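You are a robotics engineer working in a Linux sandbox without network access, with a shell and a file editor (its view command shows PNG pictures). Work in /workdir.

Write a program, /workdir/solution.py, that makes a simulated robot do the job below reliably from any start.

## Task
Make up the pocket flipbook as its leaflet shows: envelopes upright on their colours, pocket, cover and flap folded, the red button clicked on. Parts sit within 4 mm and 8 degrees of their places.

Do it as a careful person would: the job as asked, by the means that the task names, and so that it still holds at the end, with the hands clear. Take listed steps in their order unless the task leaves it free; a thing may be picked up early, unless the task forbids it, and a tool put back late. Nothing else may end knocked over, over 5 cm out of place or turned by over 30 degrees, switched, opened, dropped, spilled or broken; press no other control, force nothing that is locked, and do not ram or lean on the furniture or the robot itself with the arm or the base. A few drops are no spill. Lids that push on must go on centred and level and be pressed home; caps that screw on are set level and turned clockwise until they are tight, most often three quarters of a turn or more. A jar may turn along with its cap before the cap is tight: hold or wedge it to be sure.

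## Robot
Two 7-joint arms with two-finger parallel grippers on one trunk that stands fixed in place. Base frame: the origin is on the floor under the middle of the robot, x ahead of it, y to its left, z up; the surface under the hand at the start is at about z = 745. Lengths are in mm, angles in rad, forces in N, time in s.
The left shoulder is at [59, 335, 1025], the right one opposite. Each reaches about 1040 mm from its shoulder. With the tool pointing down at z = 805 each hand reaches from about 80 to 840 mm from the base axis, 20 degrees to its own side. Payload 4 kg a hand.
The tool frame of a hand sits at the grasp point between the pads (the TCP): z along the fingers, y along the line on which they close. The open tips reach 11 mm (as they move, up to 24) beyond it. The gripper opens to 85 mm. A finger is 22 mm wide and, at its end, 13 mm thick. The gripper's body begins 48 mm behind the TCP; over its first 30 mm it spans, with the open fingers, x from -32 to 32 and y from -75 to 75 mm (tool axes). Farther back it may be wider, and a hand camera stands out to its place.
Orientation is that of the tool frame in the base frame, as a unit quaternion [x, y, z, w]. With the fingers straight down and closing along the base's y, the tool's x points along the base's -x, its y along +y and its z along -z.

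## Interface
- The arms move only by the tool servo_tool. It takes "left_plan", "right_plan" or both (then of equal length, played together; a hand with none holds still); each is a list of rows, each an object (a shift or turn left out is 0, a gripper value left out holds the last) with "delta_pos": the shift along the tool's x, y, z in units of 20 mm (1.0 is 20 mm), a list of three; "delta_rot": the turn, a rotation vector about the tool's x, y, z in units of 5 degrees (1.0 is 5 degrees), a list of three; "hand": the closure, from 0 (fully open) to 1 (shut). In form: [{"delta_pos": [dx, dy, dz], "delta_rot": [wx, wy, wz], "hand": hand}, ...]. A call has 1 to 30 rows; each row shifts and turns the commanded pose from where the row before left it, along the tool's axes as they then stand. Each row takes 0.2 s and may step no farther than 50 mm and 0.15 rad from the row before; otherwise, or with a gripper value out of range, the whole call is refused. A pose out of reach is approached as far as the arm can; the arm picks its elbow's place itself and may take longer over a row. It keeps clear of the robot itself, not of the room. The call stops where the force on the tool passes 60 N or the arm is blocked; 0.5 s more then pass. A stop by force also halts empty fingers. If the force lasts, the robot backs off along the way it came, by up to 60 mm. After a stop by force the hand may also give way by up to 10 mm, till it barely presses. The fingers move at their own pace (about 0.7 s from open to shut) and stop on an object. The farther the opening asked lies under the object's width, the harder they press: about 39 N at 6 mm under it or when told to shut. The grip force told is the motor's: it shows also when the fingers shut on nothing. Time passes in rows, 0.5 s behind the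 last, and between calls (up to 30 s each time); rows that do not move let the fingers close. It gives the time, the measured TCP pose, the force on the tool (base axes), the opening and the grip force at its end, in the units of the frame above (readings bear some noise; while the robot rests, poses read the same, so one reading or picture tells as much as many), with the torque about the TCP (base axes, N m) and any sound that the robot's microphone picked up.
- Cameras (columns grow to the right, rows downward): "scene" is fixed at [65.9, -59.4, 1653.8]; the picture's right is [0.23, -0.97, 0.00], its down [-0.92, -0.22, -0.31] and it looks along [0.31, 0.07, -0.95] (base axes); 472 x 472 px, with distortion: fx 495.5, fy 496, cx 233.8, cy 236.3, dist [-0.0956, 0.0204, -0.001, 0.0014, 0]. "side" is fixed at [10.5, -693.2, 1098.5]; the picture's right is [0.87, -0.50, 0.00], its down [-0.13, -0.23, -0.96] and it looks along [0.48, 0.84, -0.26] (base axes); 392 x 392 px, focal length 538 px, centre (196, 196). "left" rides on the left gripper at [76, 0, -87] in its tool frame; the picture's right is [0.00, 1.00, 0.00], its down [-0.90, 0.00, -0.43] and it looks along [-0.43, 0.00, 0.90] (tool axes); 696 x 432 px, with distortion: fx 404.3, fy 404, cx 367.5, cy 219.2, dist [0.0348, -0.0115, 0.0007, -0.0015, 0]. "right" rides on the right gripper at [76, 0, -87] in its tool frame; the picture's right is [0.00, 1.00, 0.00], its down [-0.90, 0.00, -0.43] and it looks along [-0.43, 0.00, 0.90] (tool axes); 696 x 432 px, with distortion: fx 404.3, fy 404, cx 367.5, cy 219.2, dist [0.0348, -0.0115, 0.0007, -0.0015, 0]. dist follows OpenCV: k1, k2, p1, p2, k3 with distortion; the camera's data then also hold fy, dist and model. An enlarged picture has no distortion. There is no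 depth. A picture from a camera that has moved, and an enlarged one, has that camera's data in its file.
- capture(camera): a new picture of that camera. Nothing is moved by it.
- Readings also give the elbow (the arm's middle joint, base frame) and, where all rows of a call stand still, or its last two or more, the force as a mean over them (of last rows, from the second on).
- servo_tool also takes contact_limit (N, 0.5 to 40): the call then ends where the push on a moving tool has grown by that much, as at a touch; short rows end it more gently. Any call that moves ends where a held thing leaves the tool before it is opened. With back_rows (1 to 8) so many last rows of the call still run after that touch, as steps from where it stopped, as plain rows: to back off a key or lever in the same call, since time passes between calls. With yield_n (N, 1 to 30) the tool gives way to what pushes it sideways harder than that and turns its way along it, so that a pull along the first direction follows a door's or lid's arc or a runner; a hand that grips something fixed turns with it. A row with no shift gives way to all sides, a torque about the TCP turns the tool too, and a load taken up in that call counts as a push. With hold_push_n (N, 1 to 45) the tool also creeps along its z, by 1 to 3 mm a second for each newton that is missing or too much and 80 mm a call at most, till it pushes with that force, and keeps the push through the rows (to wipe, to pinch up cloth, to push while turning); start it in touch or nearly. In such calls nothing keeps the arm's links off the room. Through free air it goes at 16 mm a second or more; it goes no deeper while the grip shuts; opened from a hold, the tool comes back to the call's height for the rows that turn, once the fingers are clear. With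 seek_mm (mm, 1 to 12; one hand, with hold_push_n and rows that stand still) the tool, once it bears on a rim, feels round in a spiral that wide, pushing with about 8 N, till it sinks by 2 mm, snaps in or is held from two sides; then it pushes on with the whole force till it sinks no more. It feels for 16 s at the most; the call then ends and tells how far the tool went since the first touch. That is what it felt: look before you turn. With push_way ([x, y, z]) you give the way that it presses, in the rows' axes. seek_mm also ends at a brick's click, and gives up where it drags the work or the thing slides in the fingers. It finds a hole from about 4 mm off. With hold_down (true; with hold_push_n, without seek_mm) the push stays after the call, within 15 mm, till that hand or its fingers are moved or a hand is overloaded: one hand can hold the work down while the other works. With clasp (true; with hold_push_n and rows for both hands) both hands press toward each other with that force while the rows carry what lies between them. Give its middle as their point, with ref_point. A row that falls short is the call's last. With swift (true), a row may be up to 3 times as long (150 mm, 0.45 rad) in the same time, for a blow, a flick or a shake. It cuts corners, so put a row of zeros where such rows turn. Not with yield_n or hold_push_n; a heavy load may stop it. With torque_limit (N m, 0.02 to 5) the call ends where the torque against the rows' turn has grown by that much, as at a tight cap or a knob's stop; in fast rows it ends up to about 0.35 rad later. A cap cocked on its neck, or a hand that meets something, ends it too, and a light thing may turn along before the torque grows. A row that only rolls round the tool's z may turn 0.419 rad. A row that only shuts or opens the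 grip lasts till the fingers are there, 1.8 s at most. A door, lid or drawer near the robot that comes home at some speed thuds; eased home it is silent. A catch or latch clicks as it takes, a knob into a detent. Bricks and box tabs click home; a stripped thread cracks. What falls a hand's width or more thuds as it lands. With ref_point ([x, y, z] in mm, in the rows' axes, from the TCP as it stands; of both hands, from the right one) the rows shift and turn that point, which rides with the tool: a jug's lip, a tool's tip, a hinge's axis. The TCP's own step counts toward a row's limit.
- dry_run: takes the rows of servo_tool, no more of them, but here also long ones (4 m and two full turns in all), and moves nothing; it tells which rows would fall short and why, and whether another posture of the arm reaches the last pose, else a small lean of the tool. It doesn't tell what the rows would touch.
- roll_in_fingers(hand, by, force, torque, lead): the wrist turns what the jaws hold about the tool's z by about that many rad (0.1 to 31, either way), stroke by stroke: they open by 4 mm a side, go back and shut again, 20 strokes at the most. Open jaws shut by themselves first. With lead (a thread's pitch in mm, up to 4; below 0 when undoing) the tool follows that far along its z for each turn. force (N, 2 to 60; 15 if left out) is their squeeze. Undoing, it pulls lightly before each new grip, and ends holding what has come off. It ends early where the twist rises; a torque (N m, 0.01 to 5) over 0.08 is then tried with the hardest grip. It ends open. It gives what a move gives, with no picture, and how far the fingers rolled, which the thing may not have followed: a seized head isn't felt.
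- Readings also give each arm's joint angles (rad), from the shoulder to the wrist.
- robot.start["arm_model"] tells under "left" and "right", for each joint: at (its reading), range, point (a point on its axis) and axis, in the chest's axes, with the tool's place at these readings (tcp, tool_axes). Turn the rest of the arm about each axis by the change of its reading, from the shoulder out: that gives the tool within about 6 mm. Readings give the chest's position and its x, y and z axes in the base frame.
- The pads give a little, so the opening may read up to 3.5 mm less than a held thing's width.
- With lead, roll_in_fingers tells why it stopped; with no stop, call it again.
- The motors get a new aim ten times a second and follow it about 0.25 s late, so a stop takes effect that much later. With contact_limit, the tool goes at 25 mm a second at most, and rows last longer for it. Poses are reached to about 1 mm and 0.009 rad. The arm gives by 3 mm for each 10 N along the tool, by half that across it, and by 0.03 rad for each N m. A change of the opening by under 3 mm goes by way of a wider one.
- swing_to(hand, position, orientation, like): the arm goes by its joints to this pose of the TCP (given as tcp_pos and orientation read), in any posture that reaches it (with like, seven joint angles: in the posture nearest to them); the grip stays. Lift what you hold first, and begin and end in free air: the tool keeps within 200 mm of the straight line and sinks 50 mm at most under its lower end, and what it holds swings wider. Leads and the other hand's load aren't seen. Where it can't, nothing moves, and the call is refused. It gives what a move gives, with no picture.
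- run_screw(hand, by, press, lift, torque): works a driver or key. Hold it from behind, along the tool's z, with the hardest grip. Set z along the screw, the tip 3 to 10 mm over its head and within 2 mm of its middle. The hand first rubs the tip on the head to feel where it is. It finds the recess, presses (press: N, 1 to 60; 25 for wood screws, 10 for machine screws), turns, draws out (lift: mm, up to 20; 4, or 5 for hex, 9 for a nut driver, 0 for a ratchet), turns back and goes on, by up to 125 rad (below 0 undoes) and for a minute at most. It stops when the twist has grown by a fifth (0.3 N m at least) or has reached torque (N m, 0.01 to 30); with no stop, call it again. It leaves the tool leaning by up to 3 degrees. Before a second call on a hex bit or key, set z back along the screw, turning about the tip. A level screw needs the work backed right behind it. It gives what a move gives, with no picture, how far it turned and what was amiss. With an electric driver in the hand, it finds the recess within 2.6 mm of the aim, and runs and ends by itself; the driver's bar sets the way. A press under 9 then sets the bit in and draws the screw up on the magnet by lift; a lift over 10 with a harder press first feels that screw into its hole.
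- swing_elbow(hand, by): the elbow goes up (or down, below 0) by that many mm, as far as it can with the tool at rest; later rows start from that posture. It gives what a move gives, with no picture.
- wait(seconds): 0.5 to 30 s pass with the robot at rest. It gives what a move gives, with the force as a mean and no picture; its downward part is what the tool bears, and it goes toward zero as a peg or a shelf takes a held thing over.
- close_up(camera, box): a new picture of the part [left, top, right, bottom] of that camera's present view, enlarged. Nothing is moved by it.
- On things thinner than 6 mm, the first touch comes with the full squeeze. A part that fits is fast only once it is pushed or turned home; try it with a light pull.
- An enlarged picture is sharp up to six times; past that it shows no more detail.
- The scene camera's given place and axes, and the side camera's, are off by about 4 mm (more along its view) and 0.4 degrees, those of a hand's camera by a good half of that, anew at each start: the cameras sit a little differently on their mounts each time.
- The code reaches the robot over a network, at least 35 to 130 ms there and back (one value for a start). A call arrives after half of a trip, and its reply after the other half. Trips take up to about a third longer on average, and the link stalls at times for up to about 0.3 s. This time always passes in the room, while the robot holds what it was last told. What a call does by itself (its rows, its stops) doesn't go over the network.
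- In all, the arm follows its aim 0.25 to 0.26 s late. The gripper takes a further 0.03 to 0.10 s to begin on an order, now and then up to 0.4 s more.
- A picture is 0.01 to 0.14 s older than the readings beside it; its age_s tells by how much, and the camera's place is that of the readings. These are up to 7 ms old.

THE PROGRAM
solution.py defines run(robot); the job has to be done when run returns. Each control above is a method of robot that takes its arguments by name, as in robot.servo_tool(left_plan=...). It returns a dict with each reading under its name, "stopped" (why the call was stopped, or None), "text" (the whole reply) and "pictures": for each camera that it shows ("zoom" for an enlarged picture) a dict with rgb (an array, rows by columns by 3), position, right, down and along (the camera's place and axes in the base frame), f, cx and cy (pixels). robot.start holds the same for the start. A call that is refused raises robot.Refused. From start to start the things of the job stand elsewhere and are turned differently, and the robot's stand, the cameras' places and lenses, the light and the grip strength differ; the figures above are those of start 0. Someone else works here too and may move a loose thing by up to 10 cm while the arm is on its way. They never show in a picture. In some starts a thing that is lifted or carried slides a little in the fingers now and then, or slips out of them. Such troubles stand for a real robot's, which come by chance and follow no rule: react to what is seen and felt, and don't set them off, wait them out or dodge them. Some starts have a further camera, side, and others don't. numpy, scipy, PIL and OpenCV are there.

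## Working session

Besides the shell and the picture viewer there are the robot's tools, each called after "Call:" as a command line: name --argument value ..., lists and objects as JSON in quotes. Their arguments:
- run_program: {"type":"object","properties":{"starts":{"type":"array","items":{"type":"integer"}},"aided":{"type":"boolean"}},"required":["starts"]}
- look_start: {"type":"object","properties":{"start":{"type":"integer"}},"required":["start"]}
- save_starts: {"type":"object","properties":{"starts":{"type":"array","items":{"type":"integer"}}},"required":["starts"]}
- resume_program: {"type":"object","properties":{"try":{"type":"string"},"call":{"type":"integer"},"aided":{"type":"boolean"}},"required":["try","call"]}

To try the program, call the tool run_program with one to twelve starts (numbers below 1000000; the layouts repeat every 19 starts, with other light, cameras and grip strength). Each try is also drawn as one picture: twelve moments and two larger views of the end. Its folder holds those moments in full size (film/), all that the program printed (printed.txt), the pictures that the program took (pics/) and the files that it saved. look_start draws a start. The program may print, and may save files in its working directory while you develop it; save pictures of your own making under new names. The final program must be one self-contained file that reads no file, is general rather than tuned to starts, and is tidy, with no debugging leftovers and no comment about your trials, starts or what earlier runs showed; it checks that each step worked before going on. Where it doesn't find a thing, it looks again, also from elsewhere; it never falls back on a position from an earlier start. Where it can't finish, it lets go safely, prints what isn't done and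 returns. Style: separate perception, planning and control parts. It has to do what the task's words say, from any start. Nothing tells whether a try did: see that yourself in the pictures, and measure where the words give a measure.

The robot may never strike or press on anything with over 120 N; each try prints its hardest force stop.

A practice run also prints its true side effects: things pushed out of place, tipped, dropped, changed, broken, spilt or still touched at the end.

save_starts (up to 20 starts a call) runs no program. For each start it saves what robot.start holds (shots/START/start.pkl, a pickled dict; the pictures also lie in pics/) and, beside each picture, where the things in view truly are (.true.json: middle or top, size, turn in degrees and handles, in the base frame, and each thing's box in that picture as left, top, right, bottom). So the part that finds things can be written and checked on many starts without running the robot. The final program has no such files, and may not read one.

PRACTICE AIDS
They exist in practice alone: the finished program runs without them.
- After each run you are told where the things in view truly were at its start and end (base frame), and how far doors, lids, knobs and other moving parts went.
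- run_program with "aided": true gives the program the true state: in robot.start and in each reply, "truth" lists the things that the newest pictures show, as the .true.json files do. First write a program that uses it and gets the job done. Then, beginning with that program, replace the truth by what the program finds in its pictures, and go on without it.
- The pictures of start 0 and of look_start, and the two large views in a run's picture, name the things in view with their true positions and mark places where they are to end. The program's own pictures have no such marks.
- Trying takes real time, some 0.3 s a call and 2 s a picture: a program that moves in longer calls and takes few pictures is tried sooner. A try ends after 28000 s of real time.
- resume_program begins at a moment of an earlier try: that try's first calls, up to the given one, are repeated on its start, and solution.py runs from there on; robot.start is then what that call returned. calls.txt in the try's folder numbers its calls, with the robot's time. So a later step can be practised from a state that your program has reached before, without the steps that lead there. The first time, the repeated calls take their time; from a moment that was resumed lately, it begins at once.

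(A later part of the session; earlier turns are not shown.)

```bash
cd /workdir; cat src/f_find.py; cat exp_drop.py; cat src/x_dev.py; cat build.py
```

```text
# ======================================================================== the job's steps

class Finder:
    """Moves the cameras to find the things, and keeps where each was last seen."""

    def __init__(self, robot, body, room):
        self.body, self.room, self.eyes = body, room, Eyes(robot, body.arms)
        self.book, self.cover_angle, self.shut = None, 5.0, False
        self.things, self.lifted = {}, set()

    def slot(self, colour):
        u, v, z = slot(colour, self.cover_angle)
        return self.book.moved(u, v, 0, z)

    def ground(self, name):
        """Points on top of all that a thing may lie on or beside."""
        book, blocks = self.book.at(closed_book_top() if self.shut else open_book_top()), list(self.room.rests)
        for other in set() if self.shut else set(LABELS) - {name}:
            if other == "button":
                blocks += button_blocks(self.things[other])
            elif other in self.lifted:
                blocks += envelope_blocks([self.book.moved(*slot(other, 0)[:2], 0, CARD_TOP)])
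            else:
                blocks += envelope_blocks([self.things[other]])
        return np.vstack([book] + [frame.at(sheet(2 * width, 2 * depth, top)) for frame, width, depth, top in blocks])

    def overviews(self, hands):
        """Views of the whole table: the scene camera's, then those of the free hands from high up."""
        arms = [self.body.arms[hand] for hand in hands]
        for arm in arms:
            self.body.park(arm)
        yield self.eyes.view("scene")
        for arm in arms:
            for x in (320, 480):
                self.body.travel(arm, [looking_at([x, 190 * arm.model.outward], 180, 315)], FULL_OPEN)
                yield self.eyes.view(arm.name)
            self.body.park(arm)

    def search_book(self, bare=False):
        for view in self.overviews(self.body.arms):
            book = spot_book(view, [450, 0], 400, bare)
            if book:
                self.room.leaflet = spot_leaflet(view, book) or self.room.leaflet
                return book
        raise Failed("the book was not found")

    def guesses(self, name, hands):
        """Where a thing may be: where it was, then wherever something like it shows; no place more than twice."""
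        tried = [self.things[name]] if self.things[name] else []
        yield from list(tried)
        for view in self.overviews(hands):
            for _ in range(2):
                refuted = [place for place in tried if sum(place.offset(other)[0] < 30 for other in tried) > 1]
                if thing := spot(name, view, self.book.origin, 400, self.room.leaflet, refuted):
                    tried.append(thing)
                    yield thing

    def calibrate(self, arm):
        """Find how a hand's camera sits, by looking at the book with the hand turned and leaning."""
        for turned in (0, 30, -30):
            views = []
            for pose in calibration_poses(arm.model.outward, turned):
                with suppress(Failed):
                    self.body.travel(arm, [self.book.pose(pose)], FULL_OPEN)
                    views.append(self.eyes.view(arm.name))
            rough = [book for view in views[:1] + views[-1:] if (book := spot_book(view, self.book.origin, 250))]
            found = len(views) > 1 and rough and measure_camera(views, rough)
            if found:
                self.book, self.eyes.corrections[arm.name] = found
                return self.body.park(arm)
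            self.book = rough[-1] if rough else self.search_book()
        raise Failed(f"the {arm.name} camera does not show the book clearly")

    def survey(self):
        """Calibrate the cameras on the book, and find all the things."""
        self.book = self.search_book(bare=True)
        for arm in self.body.arms.values():
            self.calibrate(arm)
        view = self.eyes.view("scene")
        rough = spot_book(view, self.book.origin, 180, bare=True)
        if rough and rough.offset(self.book)[0] < 25:
            self.eyes.corrections["scene"][:3] = self.book.origin - rough.origin
            view.position += self.book.origin - rough.origin
        self.room.leaflet = spot_leaflet(view, self.book) or self.room.leaflet
        for name in LABELS:
            self.things[name] = spot(name, view, self.book.origin, 400, self.room.leaflet)
        for name in LABELS:
            self.find(name)
        self.room.furnish(self.book, [self.things[colour] for colour in COLOURS], self.things["button"])

    def see_book(self, view):
        """Measure the open book in a view; True if it shows."""
        found = measure_book(view, self.book, self.cover_angle)
        if found:
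            self.book, self.cover_angle = found
        return bool(found)

    def see(self, name, view):
        """Measure an envelope or the button in a view, where it was or else near by; True if it shows."""
        def measure(guess):
            if name == "button":
                button = measure_button(view, Frame(*guess.origin[:2], 0))
                return standing(view, button, self.ground(name)) if button and name in self.lifted else button
            if name in self.lifted:
                self.see_book(view)
                return measure_fallen(view, name, guess.origin, self.ground(name))
            return measure_envelope(view, name, guess)

        found = measure(self.things[name])
        if not found and (rough := spot(name, view, self.things[name].origin, 180, self.room.leaflet)):
            found = measure(rough)
        self.things[name] = found or self.things[name]
        return bool(found)

    def still_there(self, name, view):
        """Whether a view from close by shows the thing where it was measured."""
        thing = self.things[name]
        if name == "button":
            found = measure_button(view, thing)
            return bool(found) and found.offset(thing)[0] < 4
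        found = find_snowflake(view, name, thing.at(SNOWFLAKE), 8, [thing.normal, UP])
        return found is not None and np.linalg.norm(found - thing.at(SNOWFLAKE)) < 4

    def view_of(self, point, hands, attempt=0):
        """A view from above a point, by the hand that gets there best; from another side at each attempt."""
        holder = self.body.beside(self.body.arms[hands[0]]) if len(hands) == 1 else None
        hand, pose = self.body.planner.look(point, hands, (180, 225, 135, 270, 90)[attempt % 5], holder)
        self.body.travel(self.body.make_way(hand, hands), [pose], FULL_OPEN)
        return self.eyes.view(hand)

    def views_of_book(self, hands):
        return (self.view_of(self.book.at([-30, 0, 0]), hands, attempt) for attempt in range(3))

    def find_book(self):
        if not any(map(self.see_book, self.views_of_book(HANDS))):
            self.book = self.search_book()
            if not any(map(self.see_book, self.views_of_book(HANDS))):
                raise Failed("the book does not show clearly")

    def find(self, name, hands=HANDS):
        for attempt, guess in enumerate(self.guesses(name, hands)):
            self.things[name] = guess
            if self.see(name, self.view_of(guess.origin, hands, attempt)):
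                return
        raise Failed(f"the {LABELS[name]} was not found")

# own drop test: lets the button fall once over the open book and once over the closed one
DROPS = set()
_take = Job.take
def take_drop(self, name, arm, grip, span):
    r = _take(self, name, arm, grip, span)
    key = self.finder.shut
    if r and name == 'button' and key not in DROPS:
        DROPS.add(key); rng = np.random.default_rng(int(abs(self.book.origin[0]) * 1000) + key)
        if key:
            press = self.book.pose(button_press(self.flap_azimuth)); self.body.travel(arm, [raised(press, 45), press])
            uv = np.array([rng.uniform(-70, -5), rng.uniform(5, 70), 0]); arm.shift(self.book.rot @ uv, step=20)
        else:
            uv = np.array([rng.uniform(-130, 80), rng.uniform(-80, 50), 0])
            arm.shift(8 * UP); arm.shift((self.book.at(uv) - arm.pos) * [1, 1, 0], step=20)
        arm.grip(span + 3); info('drop')
        print('   DROP', key, uv, [(self.book.local(t['centre']), t['tilt']) for t in INFO if 'button' in t['name']][:1])
        if not self.still_carried('button'): return False
    return r
Job.take = take_drop

# ---- experiment helpers
import pickle
from PIL import Image
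np.set_printoptions(precision=1,suppress=True,linewidth=170)
Z=UP
MODEL=%MODEL%
def cs(a): return np.cos(np.radians(a)),np.sin(np.radians(a))
def proj(pic,P):
    d=np.atleast_2d(P)-pic['position']
    x=d@pic['right']/(d@pic['along']);y=d@pic['down']/(d@pic['along'])
    if 'dist' in pic:
        k1,k2,p1,p2,k3=pic['dist'];r2=x*x+y*y;k=1+k1*r2+k2*r2**2+k3*r2**3
        x,y=x*k+2*p1*x*y+p2*(r2+2*x*x),y*k+p1*(r2+2*y*y)+2*p2*x*y
    return np.c_[pic['cx']+pic['f']*x,pic['cy']+pic.get('fy',pic['f'])*y]
def save(pic,name):
    Image.fromarray(pic['rgb']).save(name+'.png')
    pickle.dump({k:v for k,v in pic.items() if k!='rgb'},open(name+'.pkl','wb'))
class Dev:
    def __init__(s,robot,B):
        s.r=robot; s.B=B; s.rd=dict(robot.start)
        if 'arm_model' not in robot.start: robot.start['arm_model']=MODEL
        s.L=Arm(robot,'left',s.rd); s.R=Arm(robot,'right',s.rd); s.cams={}
    def cam(s,c):
        if c not in s.cams or c in('left','right'): s.cams[c]=s.r.capture(camera=c)['pictures'][c]
        return s.cams[c]
    def zoom(s,name,c,r=70,cam='side'):
        pic=s.cam(cam); H,W=pic['rgb'].shape[:2]
        u,v=proj(pic,c)[0]; r=r*pic['f']/np.linalg.norm(c-pic['position'])
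        o=s.r.close_up(camera=cam,box=[int(b) for b in np.clip([u-r,v-r,u+r,v+r],0,[W,H,W,H])])
        if name: save(o['pictures']['zoom'],name)
        return o
    def info(s,tag,pic=None,c=(-20,-10,25),r=110,cams=('side','scene')):
        T=[]
        for cam in cams: T+=s.zoom(pic and pic+'_'+cam,s.B.at(*c),r,cam).get('truth',[])
        d={t['name'].split()[-1]:t['now'] for t in T if 'now' in t}
        bk=[(s.B.local(t['centre'])[:2],t['yaw'],t['tilt']) for t in T if t['name']=='scored flipbook']
        print(tag,' '.join(f'{k[0]}{d[k]:.0f}' for k in ('gusset','pocket','spine','cover','wing','flap') if k in d),*(bk[0] if bk else ()),'FL',np.round(s.L.force@s.B.rot),'FR',np.round(s.R.force@s.B.rot),flush=True)
        return T
    def extra(s,tag=''):
        t=[e for e in s.rd['text'].split('chest axes')[1].split('\n')[1:] if 'changed by as much' not in e]
        if t or s.rd['stopped']: print('  >>',tag,s.rd['stopped'],t)
    def swing(s,a,poses,width=None):
        best=max(range(-20,81,10),key=lambda sw:min(a.model.ease(a.model.posture(p,R,sw)) for p,R in poses)-abs(sw-30)*0.002)
        p,R=poses[0]; q=a.model.posture(p,R,best)
        print('swing',a.name,best,round(min(a.model.ease(a.model.posture(p,R,best)) for p,R in poses),2),np.round(q,2).tolist())
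        if a.pos[2]<860: a.go([*a.pos[:2],880],step=30)
        if width is not None: a.grip(width)
        a.swing(p,R,q)
    def park(s,a): s.swing(a,[(np.array([400,330*a.model.outward,950]),turn(Z,-60*-a.model.outward)@DOWN)])
    def hold(s,a,u,v,z,R,w=0,f=4):
        off=lowpt(R,w); B=s.B
        s.swing(a,[(B.at(u,v,z+100)-off,R),(B.at(u,v,z)-off,R)],w)
        a.go(B.at(u,v,z+8)-off,R,step=20)
        a.go(B.at(u,v,z-6)-off,R,step=2,contact_limit=2); print('hold',B.local(a.pos+off))
        push(a,f,stay=True)
def fork(R,w,toward):
    return R@np.array([0,np.sign(R[:,1]@toward)*w/2,tip_reach(w)])
def lowpt(R,w):
    c=[R@np.array([x,sg*y,tip_reach(w)]) for x in(-8,8) for y in (w/2,w/2+6.35) for sg in(1,-1)]
    z=min(q[2] for q in c); return np.mean([q for q in c if q[2]<z+0.3],0)
def push(a,f,by=(0,0,0),n=4,stay=False,**kw):
    rows=[{'delta_pos':(a.aim_rot.T@np.array(by,float)/n/20).tolist()} for _ in range(n)]
    if stay: kw['hold_down']=True
    a.play(rows,hold_push_n=f,push_way=(a.aim_rot.T@-Z).tolist(),**kw); a.sync(); a.aim=a.aim-0.27*f*Z

class Pan:
    def __init__(s,B,az,H,S,Lp,side): s.B=B; s.az=az; s.out=B.rot@heading(az); s.H=H; s.S=S; s.L=Lp; s.side=B.rot@np.array(side,float)
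    def on(s,g,T,r,n=-0.5):
        c1,s1=cs(g); c,sn=cs(T)
        return s.B.origin+s.side+s.out*(s.H+s.S*c1+r*c-n*sn)+Z*(0.5+s.S*s1+r*sn+n*c)
    def edge(s,T,lap,g=0):
        return s.on(g,T,s.L)-lap*(s.out*cs(65)[0]+Z*cs(65)[1])
def shut_at(a,P,Q,w0,out):
    rows=[]
    for w in np.linspace(w0,0,int(w0/7)+1)[1:]:
        way=[(P-fork(Q,w,out) if w else P-Q[:,2]*24,Q)]; r=a.rows(way,40,1); r[0]['hand']=closure(w); rows+=r; a.aim=way[0][0]
    a.play(rows+[{}])
def both(d,wl,wr):
    rl=sum([d.L.rows([w],1e3,10) if not setattr(d.L,'nx',w) and False else one(d.L,w) for w in wl],[]); rr=sum([one(d.R,w) for w in wr],[])
    d.rd.update(d.r.servo_tool(left_plan=rl,right_plan=rr))
def one(a,w):
    r=a.rows([w],1e3,10); a.aim,a.aim_rot=w; return r
"""build.py final | dev [first=K from=RUN last=K watch=a,b exp=file]"""
import sys,glob,base64,pickle,re
src=''.join(open(f).read() for f in sorted(glob.glob('/workdir/src/[a-f]_*.py')))
src=re.sub(r'\n{4,}','\n\n\n',src)
o=dict(a.split('=') for a in sys.argv[2:])
if sys.argv[1]=='dev':
    first=int(o.get('first',0)); st=''
    if 'from' in o:
        fs=[f for r in o['from'].split(',') for f in sorted(glob.glob(f"/workdir/runs/{r}*/state{first}.pkl"))]; S=[pickle.load(open(f,'rb')) for f in fs]
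        st=base64.b64encode(pickle.dumps(S)).decode(); print('resume',[(f.split('/')[3],s['n']) for f,s in zip(fs,S)])
    src+=f"\nFIRST={first};LAST={int(o.get('last',99))};WATCH={o.get('watch','').split(',')!r};STATE={st!r}\n"+open('/workdir/wrap.py').read()
    if 'exp' in o: src+=open(o['exp']).read()
compile(src,'solution.py','exec'); open('/workdir/solution.py','w').write(src)
```

```bash
cd /workdir; cat src/a_geom.py src/d_hand.py; cat src/e_ctl.py
```

```text
"""Makes up the pocket flipbook: envelopes, pocket, cover, flap and button.

The parts of this file: geometry and dimensions, perception, planning, control, and the job's steps.
Lengths are in mm, angles in degrees (joints in rad), forces in N.
"""
from contextlib import suppress
from functools import lru_cache, partial
from itertools import product, takewhile

import cv2
import numpy as np
from scipy.optimize import least_squares
from scipy.spatial import ConvexHull, cKDTree
from scipy.spatial.transform import Rotation

# ======================================================================== geometry and dimensions

U, V, UP = np.eye(3)
TABLE = 745.0

FULL_OPEN = 85.5
PAD = 6.35

ENVELOPE = (62.0, 44.0)
HALF_ENVELOPE = np.divide(ENVELOPE, 2)
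ENVELOPE_THICK = 3.0
SNOWFLAKE = np.array([0.0, 9.0, ENVELOPE_THICK])
REST_TOP = 13.0
CARD_TOP, SHUT_COVER, SHUT_FLAP = 1.2, 10.3, 12.5
PIN = np.array([19.0, 0.0, 18.7])
PIN_BALL = 0.8
BUTTON_RADIUS, BUTTON_HEIGHT, BUTTON_SEAT = 8.6, 12.0, 12.6
BUTTON_PROFILE = [(0, 0), (0, 9.3), (0.8, 10.6), (2.5, 11.5), (5, 12)]
LEAFLET_WIDTH, LEAFLET_HEIGHT, LEAFLET_LEAN, LEAFLET_DOUBT = 420.0, 265.0, 32.0, 3.0


class Failed(Exception):
    """A step could not be done."""


def turn(axis, degrees):
    axis = np.asarray(axis, float)
    return Rotation.from_rotvec(axis / np.linalg.norm(axis) * np.radians(degrees)).as_matrix()


def angle_between(axes, other):
    return Rotation.from_matrix(axes.T @ other).magnitude()


def heading(degrees):
    a = np.radians(degrees)
    return np.array([np.cos(a), np.sin(a), 0.0])


def wrap(degrees):
    return (degrees + 180.0) % 360.0 - 180.0


def unit(vectors):
    return vectors / np.linalg.norm(vectors, axis=-1, keepdims=True)


def cross(a, b):
    """np.cross for two single vectors, and much quicker."""
    return np.array([a[1] * b[2] - a[2] * b[1], a[2] * b[0] - a[0] * b[2], a[0] * b[1] - a[1] * b[0]])


class Frame:
    """A frame on the table, level unless a normal is given: u to the thing's right, v toward its top, z up."""

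    def __init__(self, x, y, yaw, height=0.0, normal=UP):
        self.origin = np.array([x, y, TABLE + height], float)
        self.yaw, self.height, self.normal = float(wrap(yaw)), height, normal
        self.u = unit(cross(heading(yaw + 90), normal))
        self.v = cross(normal, self.u)
        self.rot = np.column_stack([self.u, self.v, normal])

    def at(self, points):
        return self.origin + np.asarray(points, float) @ self.rot.T

    def local(self, points):
        return (np.asarray(points, float) - self.origin) @ self.rot

    def pose(self, pose):
        """A tool pose (position, axes) given in this frame, in the base frame."""
        return self.at(pose[0]), self.rot @ pose[1]

    def local_pose(self, pose):
        return self.local(pose[0]), self.rot.T @ pose[1]

    def moved(self, u, v, yaw=0.0, height=None):
        return Frame(*self.at([u, v, 0])[:2], self.yaw + yaw, self.height if height is None else height)

    def offset(self, other):
        """How far another frame lies from this one, and by how much it is turned."""
        return np.linalg.norm((other.origin - self.origin)[:2]), abs(wrap(other.yaw - self.yaw))

    def near(self, other, distance, degrees, height=np.inf):
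        return np.all(np.less((*self.offset(other), abs(other.height - self.height)), (distance, degrees, height)))


class Fold:
    """A panel that hangs on the book's back by a narrow strip, with a score on either side of the strip."""

    def __init__(self, azimuth, hinge, strip, length):
        self.azimuth, self.hinge, self.strip, self.length = azimuth, hinge, strip, length
        self.out = heading(azimuth)

    def along(self, angle):
        """The direction from the hinge to the edge of a panel that is lifted by this angle."""
        return self.out * np.cos(np.radians(angle)) + UP * np.sin(np.radians(angle))

    def point(self, strip_angle, angle, reach, side, face=-0.5):
        """A point `reach` up the panel, `side` along its hinge and `face` off its middle toward the inside."""
        root = self.out * self.hinge + self.strip * self.along(strip_angle) + 0.5 * UP
        return root + reach * self.along(angle) + face * self.along(angle + 90) + side * np.abs(np.cross(UP, self.out))

    def arc(self, start, end, count, radius=None):
        """The shifts of the panel's edge, or of another radius, as it is lifted in so many steps between two angles."""
        points = (radius or self.length) * np.array([self.along(angle) for angle in np.linspace(start, end, count + 1)])
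        return points[1:] - points[0]


CIRCLE = np.array([heading(angle) for angle in range(0, 360, 8)])
POCKET = Fold(-90, 60.0, 4.7, 36.0)
COVER = Fold(180, 43.0, 8.7, 83.0)
FLAP = Fold(0, 43.0, 10.8, 36.0)
POCKET_ANGLE, FLAP_ANGLE = 20.0, 22.0
COLOURS = ("red", "cream", "blue", "green")
LABELS = {**{colour: colour + " envelope" for colour in COLOURS}, "button": "button"}
HANDS = ("left", "right")


def slot(colour, cover_angle):
    """The middle of a colour's frame in the open book."""
    side = 31.0 if colour in ("red", "blue") else -31.0
    if colour in ("blue", "cream"):
        return np.array([0.0, side, CARD_TOP])
    return COVER.point(0, cover_angle, 41.5, side, CARD_TOP - 0.5)


def corners(width, depth):
    return np.array([[-1, -1, 0], [1, -1, 0], [1, 1, 0], [-1, 1, 0]]) * [width / 2, depth / 2, 0]


def sheet(width, depth, height):
    """Points all over a level rectangle."""
    u, v = np.meshgrid(*(np.linspace(-size / 2, size / 2, int(size / 1.5)) for size in (width, depth)))
    return np.column_stack([u.ravel(), v.ravel(), np.full(u.size, height)])


def open_book_top():
    """Points all over the open book, in its frame, with the cover down as it is under a finger."""
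    x, y = (axis.reshape(-1, 1) for axis in np.meshgrid(np.linspace(0, 1, 25), np.linspace(-1, 1, 60)))
    return np.vstack([sheet(188, 120, CARD_TOP) - 40.5 * U,
                      FLAP.point(0, FLAP_ANGLE, FLAP.length * x, (45 - 7 * x ** 4) * y, 0.7),
                      POCKET.point(0, POCKET_ANGLE, POCKET.length * x, 27.5 * x + (39 - 29.5 * x) * y, 0.7),
                      PIN * U + 5 * CIRCLE + 8.5 * UP, PIN + 1.9 * CIRCLE])


def closed_book_top():
    """Points all over the closed book, in its frame."""
    return np.vstack([sheet(2 * COVER.hinge, 2 * POCKET.hinge, SHUT_COVER),
                      sheet(FLAP.length, 90, SHUT_FLAP) + (FLAP.hinge - FLAP.length / 2) * U])


def resting_plane(envelope, ground):
    """The plane (normal, offset) in which an envelope comes to rest, if let down on the table and these points."""
    under = np.all(np.abs(envelope.local(ground)[:, :2]) < HALF_ENVELOPE, 1)
    foot = envelope.at(corners(*ENVELOPE)) * [1, 1, 0] + TABLE * UP
    planes = ConvexHull(np.vstack([ground[under], foot, foot - 5 * UP])).equations
    planes = planes[planes[:, 2] > 0.5]
    plane = planes[((planes[:, :2] @ envelope.origin[:2] + planes[:, 3]) / planes[:, 2]).argmax()]
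    return plane[:3], -plane[3]


def box_points(x, y, z, gap):
    grids = [np.linspace(a, b, int(abs(b - a) / gap) + 2) for a, b in (x, y, z)]
    points = np.stack(np.meshgrid(*grids, indexing="ij"), -1)
    shell = np.ones(points.shape[:3], bool)
    shell[1:-1, 1:-1, 1:-1] = False
    return points[shell]


def tube_points(radius, z, gap):
    angles = np.linspace(0, 2 * np.pi, int(2 * np.pi * radius / gap))
    return np.array([[radius * np.cos(a), radius * np.sin(a), k]
                     for a in angles for k in np.linspace(*z, int(abs(z[1] - z[0]) / gap) + 2)])


@lru_cache(None)
def hand_points(width):
    """Points on the skin of the gripper, its camera and the wrist, in the tool's axes."""
    tip, half = tip_reach(width), width / 2
    finger = np.vstack([
        box_points((-11, 11), (half, half + PAD), (tip - 38, tip), 4),
        box_points((-11, 11), (half + PAD, half + 13), (tip - 38, tip - 6.5), 4),
        box_points((-14.5, 14.5), (half, min(half + 33, 75)), (tip - 61, tip - 33), 7),
        box_points((-19, 19), (0, half / 2 + 17), (-70, tip - 58), 8),
        box_points((-14, 14), (58, 75), (-70, -33), 7),
        box_points((-14, 14), (40, 70), (-95, -70), 8)])
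    return np.vstack([
        finger, finger * [1, -1, 1], box_points((-19, 19), (-42, 42), (-100, -50), 10),
        tube_points(38, (-165, -98), 12), tube_points(42, (-260, -165), 14), tube_points(50, (-360, -260), 16),
        box_points((-55, -30), (-18, 18), (-122, -80), 10), box_points((65, 100), (-16, 16), (-118, -82), 9),
        box_points((35, 70), (-6, 6), (-125, -103), 10), box_points((35, 80), (-50, 50), (-163, -135), 12)])


def skin(pose, width):
    return pose[0] + hand_points(round(width)) @ pose[1].T


# ======================================================================== control

def closure(width):
    return float(np.clip(1 - width / FULL_OPEN, 0, 1))


class Arm:
    """One arm: keeps the pose that was commanded and turns waypoints into rows."""

    def __init__(self, robot, name, readings):
        self.robot, self.name, self.readings = robot, name, readings
        self.model = Kinematics(robot.start["arm_model"][name], np.array(readings["chest position"]))
        self.clicked = False
        self.sync()

    @property
    def pos(self):
        return np.array(self.readings[self.name + "_tcp_pos"], float)

    @property
    def rot(self):
        return Rotation.from_quat(self.readings[self.name + "_orientation"]).as_matrix()

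    @property
    def force(self):
        return np.array(self.readings[self.name + "_ft_force"], float)

    @property
    def torque(self):
        return np.array(self.readings[self.name + "_moment"], float)

    @property
    def width(self):
        return float(self.readings[self.name + "_gripper_width"])

    @property
    def squeeze(self):
        return float(self.readings[self.name + "_finger_force"])

    @property
    def joints(self):
        return np.array(self.readings[self.name + "_joint angles"], float)

    @property
    def tip(self):
        """Where the shut fingers are lowest."""
        return self.pos + lowest_tip(self.aim_rot)

    def holds(self, width):
        return -1.3 < self.width - width < 3 and self.squeeze > 2.5

    def sync(self):
        self.aim, self.aim_rot = self.pos, self.rot

    def trim(self):
        """With the hand unloaded, take out part of the drift that pressing leaves between command and pose."""
        self.aim = (self.aim + self.pos) / 2

    def rows(self, way, step, turn_step):
        pos, rot, rows = self.aim, self.aim_rot, []
        for goal, goal_rot in way:
            spin = Rotation.from_matrix(rot.T @ goal_rot).as_rotvec()
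            count = max(1, int(np.ceil(max(np.linalg.norm(goal - pos) / step, np.linalg.norm(spin) / turn_step))))
            for _ in range(count):
                rows.append({"delta_pos": (rot.T @ (goal - pos) / count / 20).tolist(),
                             "delta_rot": (np.degrees(spin / count) / 5).tolist()})
                rot = rot @ Rotation.from_rotvec(spin / count).as_matrix()
            pos = goal
        return rows

    def play(self, rows, **limits):
        """Run rows; True if they were stopped before their end."""
        for first in range(0, len(rows), 30):
            reply = self.robot.servo_tool(**{self.name + "_plan": rows[first:first + 30]}, **limits)
            self.readings.update(reply)
            self.clicked |= any(sound in reply["text"].partition("heard:")[2] for sound in ("snap", "click"))
            if reply["stopped"] or self.name + " hand out of reach" in reply["text"]:
                self.sync()
                return True
        return False

    def follow(self, way, step=40.0, turn_step=0.12, width=None, rest=0, **limits):
        rows = self.rows(way, step, turn_step) + [{} for _ in range(rest)]
        if width is not None:
            rows[0]["hand"] = closure(width)
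        self.aim, self.aim_rot = way[-1]
        return self.play(rows, **limits)

    def go(self, pose, **options):
        return self.follow([pose], **options)

    def shift(self, by, **options):
        return self.go((self.aim + by, self.aim_rot), **options)

    def settle(self, pose, within=0.6, **options):
        """Go to a pose in free air, and take out the error with which it was reached."""
        self.go(pose, **options)
        for _ in range(3):
            error = pose[0] - self.pos
            if np.linalg.norm(error) < within:
                break
            self.shift(0.7 * error)

    def touch(self, by, limit, step=2.0):
        """Move in a line until something is felt; True if it was."""
        start, rot, line = self.aim, self.aim_rot, unit(by)
        felt = self.shift(by, step=step, contact_limit=limit)
        if felt:
            self.aim, self.aim_rot = start + line * ((self.pos - start) @ line), rot
        return felt

    def press(self, force, way=-UP, along=(), turned=0.0, step=3.0, lead=3, stay=False):
        """Push with a force while moving through the shifts `along`; with `stay` the push lasts after the call."""
        start, rot = self.aim, self.aim_rot
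        end, end_rot = start + (along[-1] if len(along) else 0), turn(UP, turned) @ rot
        rows = [{} for _ in range(lead)] + self.rows([(start + by, end_rot) for by in along], step, 0.035)
        self.play(rows, hold_push_n=force, push_way=(rot.T @ way).tolist(), **({"hold_down": True} if stay else {}))
        give = 0.15 + 0.15 * (rot[:, 2] @ way) ** 2
        self.aim, self.aim_rot = end + way * ((self.pos - end) @ way - give * (self.force @ way)), end_rot

    def rub(self, force, way, distance):
        """Bear down and move along the work by a measured distance."""
        start = self.pos
        for _ in range(3):
            missing = distance - (self.pos - start) @ way
            if missing * np.sign(distance) > 0.2:
                self.press(force, along=[missing * way], step=0.8, lead=1)

    def hold(self, force, depth=16.0):
        """Feel for the work below, and keep bearing down on it."""
        self.touch(-depth * UP, 3)
        self.press(force, stay=True)

    def rock(self, side, degrees, **options):
        """Turn the hand about the tip of the finger on one side, so that the other finger rises."""
        pivot = self.aim + self.aim_rot @ [0, side * (self.width / 2 + PAD), tip_reach(self.width)]
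        spin = turn(self.aim_rot[:, 0], side * degrees)
        self.go((pivot + spin @ (self.aim - pivot), spin @ self.aim_rot), **options)

    def level(self):
        """Bear on the ground with open fingers, and rock the hand about the one that carries till both do."""
        self.press(4, self.aim_rot[:, 2], lead=5)
        torque = self.torque @ self.rot[:, 0]
        if abs(torque) > 0.1:
            side = -np.sign(torque)
            slant = max(0.0, -side * np.degrees(self.rot[2, 1]))
            self.rock(side, -3 - slant, turn_step=0.004, torque_limit=0.7 * abs(torque))
            self.press(4, self.aim_rot[:, 2], lead=4)

    def grip(self, width):
        self.play([{"hand": closure(width)}, {}])

    def swing(self, pose, joints):
        """Go to a pose by the joints; True if it was reached."""
        self.readings.update(self.robot.swing_to(
            hand=self.name, position=pose[0].tolist(), orientation=Rotation.from_matrix(pose[1]).as_quat().tolist(),
            like=joints.tolist()))
        reached = np.linalg.norm(self.pos - pose[0]) < 10
        self.aim, self.aim_rot = pose if reached else (self.pos, self.rot)
        return reached


class Body:
    """Both arms, moved through the air clear of each other and of the room."""

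    def __init__(self, robot, room):
        readings = dict(robot.start)
        self.robot = robot
        self.arms = {hand: Arm(robot, hand, readings) for hand in HANDS}
        self.planner = Planner({hand: arm.model for hand, arm in self.arms.items()}, room)

    def beside(self, arm):
        """The space that the other arm takes up."""
        other = self.arms["right" if arm.name == "left" else "left"]
        return cKDTree(other.model.body(other.joints, other.width))

    def rise(self, arm, height=50.0):
        """Draw the fingers back along their line till they are this high."""
        missing = TABLE + height - skin((arm.pos, arm.rot), arm.width)[:, 2].min()
        if missing > 3:
            arm.go(backed((arm.pos, arm.aim_rot), missing / max(0.5, -arm.aim_rot[2, 2])), step=15)

    def travel(self, arm, poses, width=None):
        """Go to the first of the poses, in a posture that suits them all."""
        self.rise(arm)
        if width is not None and abs(width - arm.width) > 1.5:
            arm.grip(width)
        for _ in range(3):
            joints = arm.joints
            for way in self.planner.routes(arm.name, joints, arm.width, poses, self.beside(arm)):
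                try:
                    if all(arm.swing(pose, posture) for pose, posture in way):
                        return
                except self.robot.Refused:
                    pass
                if np.abs(arm.joints - joints).max() > 0.02:
                    break
            else:
                break
        raise Failed(f"the {arm.name} arm found no free way")

    def approach(self, arm, pose, width, then=(), above=8.0):
        """Travel to a pose, and come down along the fingers to just above it."""
        self.travel(arm, [backed(raised(pose, above), 70), pose, *then], width)
        arm.go(raised(pose, above), step=20)

    def park(self, arm):
        pose = parked(arm.model)
        if np.linalg.norm(arm.pos - pose[0]) > 20:
            self.travel(arm, [pose])

    def make_way(self, hand, free=HANDS):
        """The arm of this hand, with the other one parked if it is free."""
        for other in set(free) - {hand}:
            self.park(self.arms[other])
        return self.arms[hand]
```

```bash
cd /workdir; ls -d runs/122* runs/*300* 2>/dev/null; ls runs | tail -15; cat wrap.py; cat /tmp/m120.py
```

```text
runs/122_start295
runs/122_start296
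runs/122_start297
runs/122_start298
runs/122_start299
runs/122_start300
runs/122_start300
runs/122_start301
runs/122_start302
runs/122_start303
runs/122_start304
runs/122_start305
runs/122_start306
121_start31
121_start33
121_start35
122_start295
122_start296
122_start297
122_start298
122_start299
122_start300
122_start301
122_start302
122_start303
122_start304
122_start305
122_start306


# ---- development wrapper
import pickle, time, base64, traceback
from PIL import Image
np.set_printoptions(precision=1, suppress=True, linewidth=170)
class Tap:
    def __init__(s, robot, n): s.r = robot; s.start = robot.start; s.Refused = robot.Refused; s.n = n; s.truth = []
    def __getattr__(s, name):
        f = getattr(s.r, name)
        def call(**kw):
            s.n += 1
            try: o = f(**kw)
            except s.Refused as e: s.n -= 1; print('  refused', name, str(e)[:60]); raise
            s.truth = o.get('truth', s.truth)
            if name in ('servo_tool', 'swing_to'):
                t = [e for e in o['text'].split('chest axes')[-1].split('\n')[1:] if 'changed by as much' not in e and e.strip()]
                if t or (o['stopped'] and 'changed by as much' not in o['stopped']): print('  >>', s.n, name, (o['stopped'] or '')[:150], [e[:150] for e in t])
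            return o
        return call
J = None
import builtins
LOG = None
def print(*a, **k):
    global LOG
    LOG = LOG or open('log.txt', 'w'); builtins.print(*a, file=LOG, flush=True)
    if str(a[0]).startswith(('FAILED', 'ALL DONE')): builtins.print(*a)
def caller(k=2):
    import sys
    f = sys._getframe(k); names = []
    while f and len(names) < 2:
        if f.f_code.co_name not in ('call', 'go', 'shift', 'follow', '<lambda>', 'w', '<genexpr>', 'f'): names.append(f.f_code.co_name)
        f = f.f_back
    return '<'.join(names)
_wrap = Eyes.wrap
def wrap_save(self, camera, picture):
    v = _wrap(self, camera, picture); name = f'v{self.robot.n:03d}_{camera}'
    Image.fromarray(picture['rgb']).save(name + '.png')
    d = {k: x for k, x in picture.items() if k != 'rgb'}
    d.update(truth=self.robot.truth, mount=v.mount, corr=self.corrections[camera].copy(), book=J.book and (*J.book.origin[:2], J.book.yaw),
             hands=[((a.pos, a.rot), a.width) for a in self.arms.values()] if camera in self.arms else [])
    pickle.dump(d, open(name + '.pkl', 'wb')); return v
Eyes.wrap = wrap_save
CAMS = {}
def info(tag, c=(-10, -5, 25), r=100):
    T = []
    for cam in ('side', 'scene'):
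        if cam not in CAMS: continue
        v = CAMS[cam]; p = J.book.at(c); px = v.project(p); h = r * v.scale(p)
        b = np.clip([px - h, px + h], 0, v.size).astype(int)
        if np.any(b[1] - b[0] < 20): continue
        o = J.body.robot.close_up(camera=cam, box=b.ravel().tolist()); T += o.get('truth', [])
        Image.fromarray(o['pictures']['zoom']['rgb']).save(f'i{J.body.robot.n:03d}_{tag}_{cam}.png')
    global INFO; INFO = T
    d = {t['name'].split()[-1]: t['now'] for t in T if 'now' in t}
    bk = [(J.book.local(t['centre']) - [0, 0, 10], round(t['yaw'] - J.book.yaw, 1), t['tilt']) for t in T if t['name'] == 'scored flipbook']
    env = []
    if bk and 'spine' in d and 'cover' in d:
        t = [t for t in T if t['name'] == 'scored flipbook'][0]; B = Frame(*t['centre'][:2], t['yaw']); A = d['spine'] + d['cover']; root = COVER.point(d['spine'], A, 0, 0, 0)
        for c in {tuple(t['centre']): t for t in T if 'hook' in t['name'] and (t['tilt'] > 2 or t['centre'][2] > 749)}.values():
            p = B.local(c['centre']) - root; env.append(f"(r{p @ COVER.along(A):.1f} v{p[1]:.1f} n{p @ COVER.along(A + 90):.1f} t{c['tilt'] - A:.0f})")
    print('   #', tag, ' '.join(f'{k[0]}{d[k]:.0f}' for k in ('gusset', 'pocket', 'spine', 'cover', 'wing', 'flap') if k in d), *(bk[0] if bk else ()), *sorted(env, key=lambda e: 'v-' in e), flush=True)
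def log(cls, name, show):
    f = getattr(cls, name)
    def w(self, *a, **k):
        r = f(self, *a, **k); show(self, r, a, k); return r
    setattr(cls, name, w)
def at(a): return J.book.local(tips_at([0, 0, 0], a.rot, a.width)[0] * -1 + a.pos if a.width > 3 else a.tip)
def arm_line(tag):
    def show(a, r, args, k):
        print(f' {a.robot.n} {caller(3)} {a.name[0]} {tag}', '' if r is None else r, at(a), 'F', np.round(a.force @ J.book.rot), f'w{a.width:.1f}/{a.squeeze:.0f}')
        if caller(3).split('<')[0] in WATCH or caller(3).split('<')[-1] in WATCH: info(tag)
    return show
log(Arm, 'level', lambda a, r, args, k: print('   level', np.round(a.torque @ a.rot, 2).tolist(), np.degrees(a.rot[2, :2]), at(a)))
for n in ('touch', 'press', 'grip'): log(Arm, n, lambda a, r, args, k, n=n: J.book and arm_line(n)(a, r, args, k))
log(Arm, 'follow', lambda a, r, args, k: len(args[0]) > 1 and arm_line('follow')(a, r, args, k))
def fm(F): return F and f'({F.origin[0]:.1f},{F.origin[1]:.1f},{F.yaw:.1f},h{F.height:.0f}' + (f',t{np.degrees(np.arccos(min(1, F.normal[2]))):.0f})' if F.normal[2] < 1 else ')')
def err(F, key):
    t = [t for t in J.body.robot.truth if key(t['name'])]
    if not t or not F: return ''
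    t = min(t, key=lambda t: np.linalg.norm(t['centre'] - F.origin)); return f"err {F.local(t['centre'])[:2]} {wrap(t['yaw'] - F.yaw):.1f} z{t['centre'][2] - 746.5:.0f} t{t['tilt']}"
log(Finder, 'see', lambda s, r, a, k: print(f' {s.body.robot.n} see', a[0], r, fm(s.things[a[0]]), err(s.things[a[0]], lambda n: ('button' if a[0] == 'button' else 'hook') in n)))
log(Finder, 'still_there', lambda s, r, a, k: r or print(f' {s.body.robot.n} NOT still there', a[0]))
log(Job, 'take', lambda s, r, a, k: r or print(f' {s.body.robot.n} TAKE FAILED', a[0], len(s.planner.balked), at(a[1]), a[1].force))
log(Job, 'envelope_offset', lambda s, r, a, k: print(f' offset {r:.1f}'))
for n in ('shows_pocket_folded', 'shows_book_shut'):
    globals()[n] = (lambda f, n: lambda *a: (r := f(*a), print('  ', n, r))[0])(globals()[n], n)
log(Finder, 'see_book', lambda s, r, a, k: print(f' {s.body.robot.n} book', r, fm(s.book), f'{s.cover_angle:.1f}', err(s.book, lambda n: n == 'scored flipbook')))
log(Finder, 'survey', lambda s, r, a, k: print(' corr', *s.eyes.corrections.values(), 'book', fm(s.book), 'leaflet', fm(s.room.leaflet)))
log(Planner, 'book_place', lambda s, r, a, k: print(' book_place', a[0].local(r[0].origin)[:2], round(wrap(r[0].yaw - a[0].yaw)), r[1], f'{s.book_cost(*r):.1f}'))
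log(Planner, 'button_place', lambda s, r, a, k: print(' button_place', a[2].local(a[0].origin)[:2], r and a[2].local(r.origin)[:2]))
for n in ('find_pin', 'find_snowflake', 'measure_button'):
    def mk(f, n):
        def w(*a, **k):
            r = f(*a, **k)
            if n == 'find_pin' or k.get('held'): print('  ', n, r is not None and J.book.local(getattr(r, 'origin', r)), [(t['name'][-6:], J.book.local(t['centre'])) for t in J.body.robot.truth if t['name'] in ('scored flipbook', 'closure button')])
            elif n == 'find_snowflake' and 3 < a[3] < 50: print('   snowflake', r is not None and (r - a[2]) @ J.book.rot)
            return r
        return w
    globals()[n] = mk(globals()[n], n)
def state():
    f = J.finder; fr = lambda F: F and (*map(float, F.origin[:2]), F.yaw, F.height); bl = lambda B: [(fr(b[0]), *b[1:]) for b in B]
    return dict(lifted=f.lifted, book=fr(f.book), angle=f.cover_angle, things={k: fr(v) for k, v in f.things.items()}, corr=f.eyes.corrections, leaflet=fr(J.room.leaflet),
                rests=bl(J.room.rests), kit=bl(J.room.kit), table=J.room.table, az=J.flap_azimuth, goal=fr(J.goal), aims={h: (a.aim, a.aim_rot) for h, a in J.body.arms.items()},
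                start={k: v for k, v in J.body.robot.start.items() if k in ('arm_model', 'chest position')}, rd={k: v for k, v in J.left.readings.items() if k.startswith(('left_', 'right_'))},
                cams=PICS, n=J.body.robot.n)
def run(robot):
    global J, PICS
    S = pickle.loads(base64.b64decode(STATE)) if STATE else None
    if S:
        S = min(S, key=lambda s: sum(np.linalg.norm(np.subtract(s['rd'][k], robot.start[k])) for k in ('left_tcp_pos', 'right_tcp_pos') if k in robot.start))
        for k, v in {**S['start'], **S['rd']}.items(): robot.start.setdefault(k, v)
    tap = Tap(robot, S['n'] if S else 0); J = Job(tap)
    PICS = S['cams'] if S else {c: {**p, 'rgb': p['rgb'].shape} for c, p in robot.start['pictures'].items() if c in ('side', 'scene')}
    for c, p in PICS.items(): CAMS[c] = View({**p, 'rgb': np.zeros(p['rgb'])}, np.eye(3), np.zeros(5))
    if S:
        fr = lambda t: t and Frame(*t); f = J.finder; bl = lambda B: [(fr(b[0]), *b[1:]) for b in B]
        f.book, f.cover_angle, f.things = fr(S['book']), S['angle'], {k: fr(v) for k, v in S['things'].items()}; f.eyes.corrections.update({k: v[:5] for k, v in S['corr'].items()})
        J.room.leaflet, J.room.rests, J.room.kit, J.room.table, J.flap_azimuth = fr(S['leaflet']), bl(S['rests']), bl(S['kit']), S['table'], S['az']
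        J.goal = fr(S['goal']); f.lifted = S.get('lifted', set(COLOURS[:max(0, FIRST - 2)])); f.shut = FIRST > 8
        for h, a in J.body.arms.items(): a.aim, a.aim_rot = S['aims'][h]
    log(Arm, 'settle', lambda a, r, args, k: caller(3).startswith('feel_for_pin') and k.get('within') and (info('probe', (19, 0, 20), 40), print('   true button-pin', [J.book.local(t['centre'])[:2] - J.book.local(b['centre'])[:2] - [19, 0] for t in INFO if 'button' in t['name'] for b in INFO if b['name'] == 'scored flipbook'][:1])))
    if 'experiment' in globals(): return experiment(J)
    for k, (name, step) in enumerate(J.steps()):
        if k < FIRST: continue
        if k > LAST: break
        pickle.dump(state(), open(f'state{k}.pkl', 'wb')); print(f'== {k} {name} @call {tap.n} t={J.left.readings["t"]:.0f}', flush=True)
        try: step()
        except (Failed, robot.Refused) as e:
            print('FAILED', name, e); J.book and info('failed')
            with suppress(Failed, robot.Refused): J.let_go()
            return
        if k >= 6: info(f'done{k}')
    print('ALL DONE', tap.n, J.left.readings['t'])
log(Planner, 'drag', lambda s, r, a, k: print(' DRAG', J.book.local(a[0].origin), r is not None and r @ J.book.rot))
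import numpy as np
# book, envelopes (red, green, blue, cream), button, hinges (gusset, pocket, spine, cover, wing, flap)
D={283:((435,-20,-104),[(466,-25,76),(407,-10,76),(466,-28,-104),(407,-12,-104)],(431,-39),(97.8,80.9,83.4,96.2,92.6,86.4)),
284:((354,-21,-94),[(387,-20,86),(325,-17,86),(385,-23,-94),(324,-17,-94)],(353,-39),(86.6,92.1,83.2,96.4,90.4,88.6)),
285:((340,-14,-82),[(372,-7,98),(309,-16,98),(372,-8,-82),(310,-17,-82)],(343,-32),(86.4,92.4,86.4,93.3,83.2,95.8)),
286:((378,-24,-88),[(410,-23,92),(348,-26,93),(410,-23,-88),(350,-26,-87)],(378,-43),(95.5,83.3,89.8,89.8,88.2,90.8)),
287:((362,-41,-96),[(393,-41,84),(332,-34,85),(394,-43,-96),(332,-37,-96)],(360,-60),(84.4,94.3,81.8,97.8,89.1,90)),
288:((457,-71,-87),[(488,-67,94),(427,-71,94),(489,-69,-87),(426,-72,-87)],(458,-90),(86.3,92.5,88.1,91.6,82.1,96.8)),
289:((522,-49,-111),[(552,-58,69),(494,-37,70),(552,-59,-111),(493,-37,-111)],(515,-67),(82.5,96.2,86.4,93.2,89.1,90)),
290:((381,-31,-96),[(413,-32,84),(351,-25,83),(412,-34,-96),(351,-26,-97)],(379,-49),(81.3,97.4,85.5,94.2,92.7,86.3)),
291:((454,80,-67),[(481,94,113),(425,71,113),(481,92,-67),(426,68,-67)],(461,63),(96.7,82,90.5,89.2,86,93)),
292:((371,66,-110),[(402,59,69),(343,80,70),(401,55,-110),(343,77,-111)],(365,49),(88.2,90.6,86.8,92.9,92,87)),
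293:((377,-58,-98),[(408,-60,82),(346,-50,82),(408,-61,-98),(347,-53,-98)],(374,-76),(90.4,88.4,82.5,97.1,89.9,89.1)),
294:((385,91,-99),[(418,89,81),(355,95,81),(416,86,-99),(353,97,-99)],(382,72),(88.5,90.2,88.2,91.5,90,89.1))}
for k,(b,E,bt,h) in D.items():
    a=np.radians(b[2]); R=np.array([[np.cos(a),np.sin(a)],[-np.sin(a),np.cos(a)]])
    L=np.array([R@(np.array(e[:2])-b[:2]) for e in E])
    uc=-43-8.7*np.cos(np.radians(h[2]))+41.5
    W=np.array([[uc,31],[uc,-31],[0,31],[0,-31]])
    h=np.array(h)
    print(k,np.round(np.linalg.norm(L-W,axis=1),1),[int((e[2]-b[2]+90)%180-90) for e in E],np.round(R@(np.array(bt)-b[:2]),1),'panels',np.round(h[::2]+h[1::2]-180,1),'worst hinge',np.round(abs(h-90).max(),1), np.round((L-W).mean(0),1))
```

```bash
cd /workdir; sed -n 150,313p src/b_w_fit.py
```

```text
def spot_leaflet(view, book):
    """The middle of the leaflet's foot behind the book, or None."""
    over = Overhead(view, book.at([0, 170, 0]), 0, 420, 3)
    u, v, _ = np.moveaxis(book.local(over.points), -1, 0)
    leaflet, score = over.match(LEAFLET_PATTERN, 245, book.yaw + np.arange(-46, 47, 2),
                                (np.abs(u) > 260) | (v < 55) | (v > 320))
    return leaflet if score > 0.4 else None


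def spot(name, view, near, span, leaflet, not_at=()):
    """An envelope or the button, roughly, and rather near a point than far from it; or None."""
    button = name == "button"
    over = Overhead(view, near, BUTTON_HEIGHT / 2 if button else REST_TOP, span, 2 if button else 2.5)
    handicap = over.behind(leaflet) + 0.0008 * np.maximum(over.distance(near) - 200, 0)
    handicap += sum(over.distance(frame.origin) < 40 for frame in not_at)
    frame, score = (over.match(BUTTON_PATTERN, 22, [0], handicap) if button else
                    over.match(envelope_pattern(name), 55, range(-180, 0, 6), handicap))
    return frame if score > (0.45 if button else 0.55) else None


def measure_book(view, guess, cover_angle):
    """The open book and its cover's angle from its white outline, or None."""
    starts = [(guess, cover_angle)]
    if rough := spot_book(view, guess.origin, 250):
        starts += [(rough, angle) for angle in (4, 16, 30)]
    starts += [(guess.moved(0, v), cover_angle) for v in (-6, 6)]
    best, best_score = None, 0.6
    for book, angle in starts:
        values, share = fit_outline([view], open_book_shape, paleness, [*book.origin[:2], book.yaw, angle],
                                    [10, 10, 5, 4])
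        score = share - 0.004 * abs(values[3] - cover_angle)
        if score > best_score + 0.01:
            best, best_score = (Frame(*values[:3]), values[3] if score > 0.7 else cover_angle), score
    return best


def shows_pocket_folded(view, book):
    """Whether the pocket's patterned outside lies over the plain foot of the cream envelope."""
    over = Overhead(view, book.origin, 6, 70, 1)
    blue = over.blue + over.light
    pattern = np.abs(blue - cv2.medianBlur(blue, 5))[over.within(book, box(-4, -48, 44, 6))]
    return len(pattern) > 30 and pattern.mean() > 0.025


def shows_book_shut(view, book):
    """Whether the dark cover lies on the book, and the pale flap on the cover."""
    over = Overhead(view, book.origin, 10, 80, 1)
    cover, flap = (over.light[over.within(book, part)] for part in (box(-25, 0, 24, 100), box(30, 0, 18, 50)))
    return min(len(cover), len(flap)) > 30 and np.percentile(flap, 30) > np.median(cover) + 0.5


def measure_camera(views, guesses):
    """The book and a hand camera's correction, from views of the book with the hand turned differently; or None.

    The guesses at the book come from opposite sides, so that the camera's error drops out of their mean.
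    """
    place = np.mean([[*guess.origin[:2], guess.yaw] for guess in guesses], 0)
    for shift in ((0, 0), (5, 0), (-5, 0), (0, 5), (0, -5)):
        values, share = fit_outline(views, open_book_shape, paleness, [*place, 7, *shift, 0, 0, 0],
                                    [20, 20, 10, 3, 4, 4, 4, 0.3, 0.3])
        if share > 0.8 and np.abs(values[4:]).max() < 14:
            return Frame(*values[:3]), values[4:]
    return None


def along_sight(view, frame, height):
    """A frame moved along the line of sight to the height at which the thing is known to lie."""
    sight = frame.origin - view.position
    return Frame(*(frame.origin + sight * (height - frame.height) / sight[2])[:2], frame.yaw, height)


def standing(view, frame, ground):
    """A small thing, measured as if on the table, moved along the line of sight to where it meets these points."""
    for height in np.arange(REST_TOP + ENVELOPE_THICK, 0, -0.5):
        foot = along_sight(view, frame, height)
        if np.any((np.linalg.norm(ground[:, :2] - foot.origin[:2], axis=1) < 3) & (ground[:, 2] > foot.origin[2])):
            return foot
    return frame


def measure_envelope(view, colour, guess):
    """The underside of an envelope lying level on its rest or the table, with v toward its snowflake; or None."""
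    values, share = fit_outline([view], envelope_shape, EDGE_TONES[colour],
                                [*guess.origin[:2], guess.yaw, REST_TOP - ENVELOPE_THICK], [20, 20, 10, 10])
    if share < 0.55 or not -12 < values[3] < REST_TOP + 8:
        return None
    frame = along_sight(view, Frame(*values), REST_TOP if values[3] > 5 else 0.0)
    for candidate in (frame, frame.moved(0, 0, 180)):
        if find_snowflake(view, colour, candidate.at(SNOWFLAKE), 3) is not None:
            return candidate
    return None


def outline_contrast(view, envelope):
    """How much of an envelope's outline shows as an edge of any kind, less the share of edges inside it."""
    points, outward = ENVELOPE_OUTLINE
    lines = points[:, None] + np.arange(-7, 1.5, 2)[:, None] * outward[:, None] + ENVELOPE_THICK * UP
    values, seen = view.sample(envelope.at(lines))
    jumps = np.linalg.norm(np.diff(values, axis=2), axis=0)
    jumps = jumps / (jumps + 0.1) * seen.all(1, keepdims=True)
    return jumps[:, -1].mean() - jumps[:, :-1].mean()


def measure_fallen(view, colour, near, ground):
    """The underside of an envelope that may lie aslant on other things, from its snowflake and outline; or None."""
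    def lying(yaw, normal, offset):
        sight = snowflake - view.position
        top = snowflake + sight * (offset + ENVELOPE_THICK - normal @ snowflake) / (normal @ sight)
        x, y, z = top - Frame(0, 0, yaw, 0, normal).rot @ SNOWFLAKE
        return Frame(x, y, yaw, z - TABLE, normal)

    def settled(yaw, height, shift, sag):
        under = ground - sag * (ground[:, 2:] - TABLE) * UP
        return lying(yaw, *resting_plane(lying(yaw, UP, TABLE + height).moved(*shift), under))

    slants = [UP] + [turn(heading(azimuth), 20) @ UP for azimuth in range(0, 360, 60)]
    snowflake = find_snowflake(view, colour, np.r_[near[:2], TABLE + 7], 90, slants)
    if snowflake is None:
        return None
    ground = ground[np.linalg.norm(ground - snowflake, axis=1) < 60]
    doubts = [(3, shift, 0) for shift in ((0, 0), (3, 0), (-3, 0), (0, 3), (0, -3))]
    doubts += [(REST_TOP, (0, 0), 0), (3, (0, 0), 0.5)]
    contrast = partial(outline_contrast, view)
    yaw = max((settled(yaw, *doubt) for yaw in range(0, 360, 4) for doubt in doubts), key=contrast).yaw
    envelope = max((settled(yaw + turned, *doubt) for turned in range(-3, 4) for doubt in doubts), key=contrast)
    return envelope if contrast(envelope) > 0.12 else None


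def measure_button(view, guess, held=False):
    """The middle of the button's foot, or None. A held button's height is taken as known."""
    values, share = fit_outline([view], button_shape, EDGE_TONES["red"], [*guess.origin[:2], guess.height],
                                [20, 20, 0.01 if held else 6])
    if share < (0.5 if held else 0.65) or abs(values[2] - guess.height) > 30:
        return None
    return along_sight(view, Frame(*values[:2], 0, values[2]), guess.height)


class Eyes:
    """Takes pictures, with the cameras' errors taken out and the hands masked."""

    def __init__(self, robot, arms):
        self.robot, self.arms = robot, arms
        self.corrections = {camera: np.zeros(5) for camera in (*arms, "scene")}

    def view(self, camera, around=None, radius=30):
        """A new view; enlarged round a point, if one is given."""
        view = self.wrap(camera, self.robot.capture(camera=camera)["pictures"][camera])
        if around is not None:
            pixel, half = view.project(around), radius * view.scale(around) * np.array([1.4, 1])
            part = np.clip([pixel - half, pixel + half], 0, view.size).astype(int)
            if np.all(part[1] - part[0] > 20):
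                reply = self.robot.close_up(camera=camera, box=part.ravel().tolist())
                view = self.wrap(camera, reply["pictures"]["zoom"])
        return view

    def wrap(self, camera, picture):
        if camera not in self.arms:
            return View(picture, np.eye(3), self.corrections[camera])
        view = View(picture, self.arms[camera].rot, self.corrections[camera])
        for arm in self.arms.values():
            view.hide(skin((arm.pos, arm.rot), arm.width), 2.5)
        return view
```

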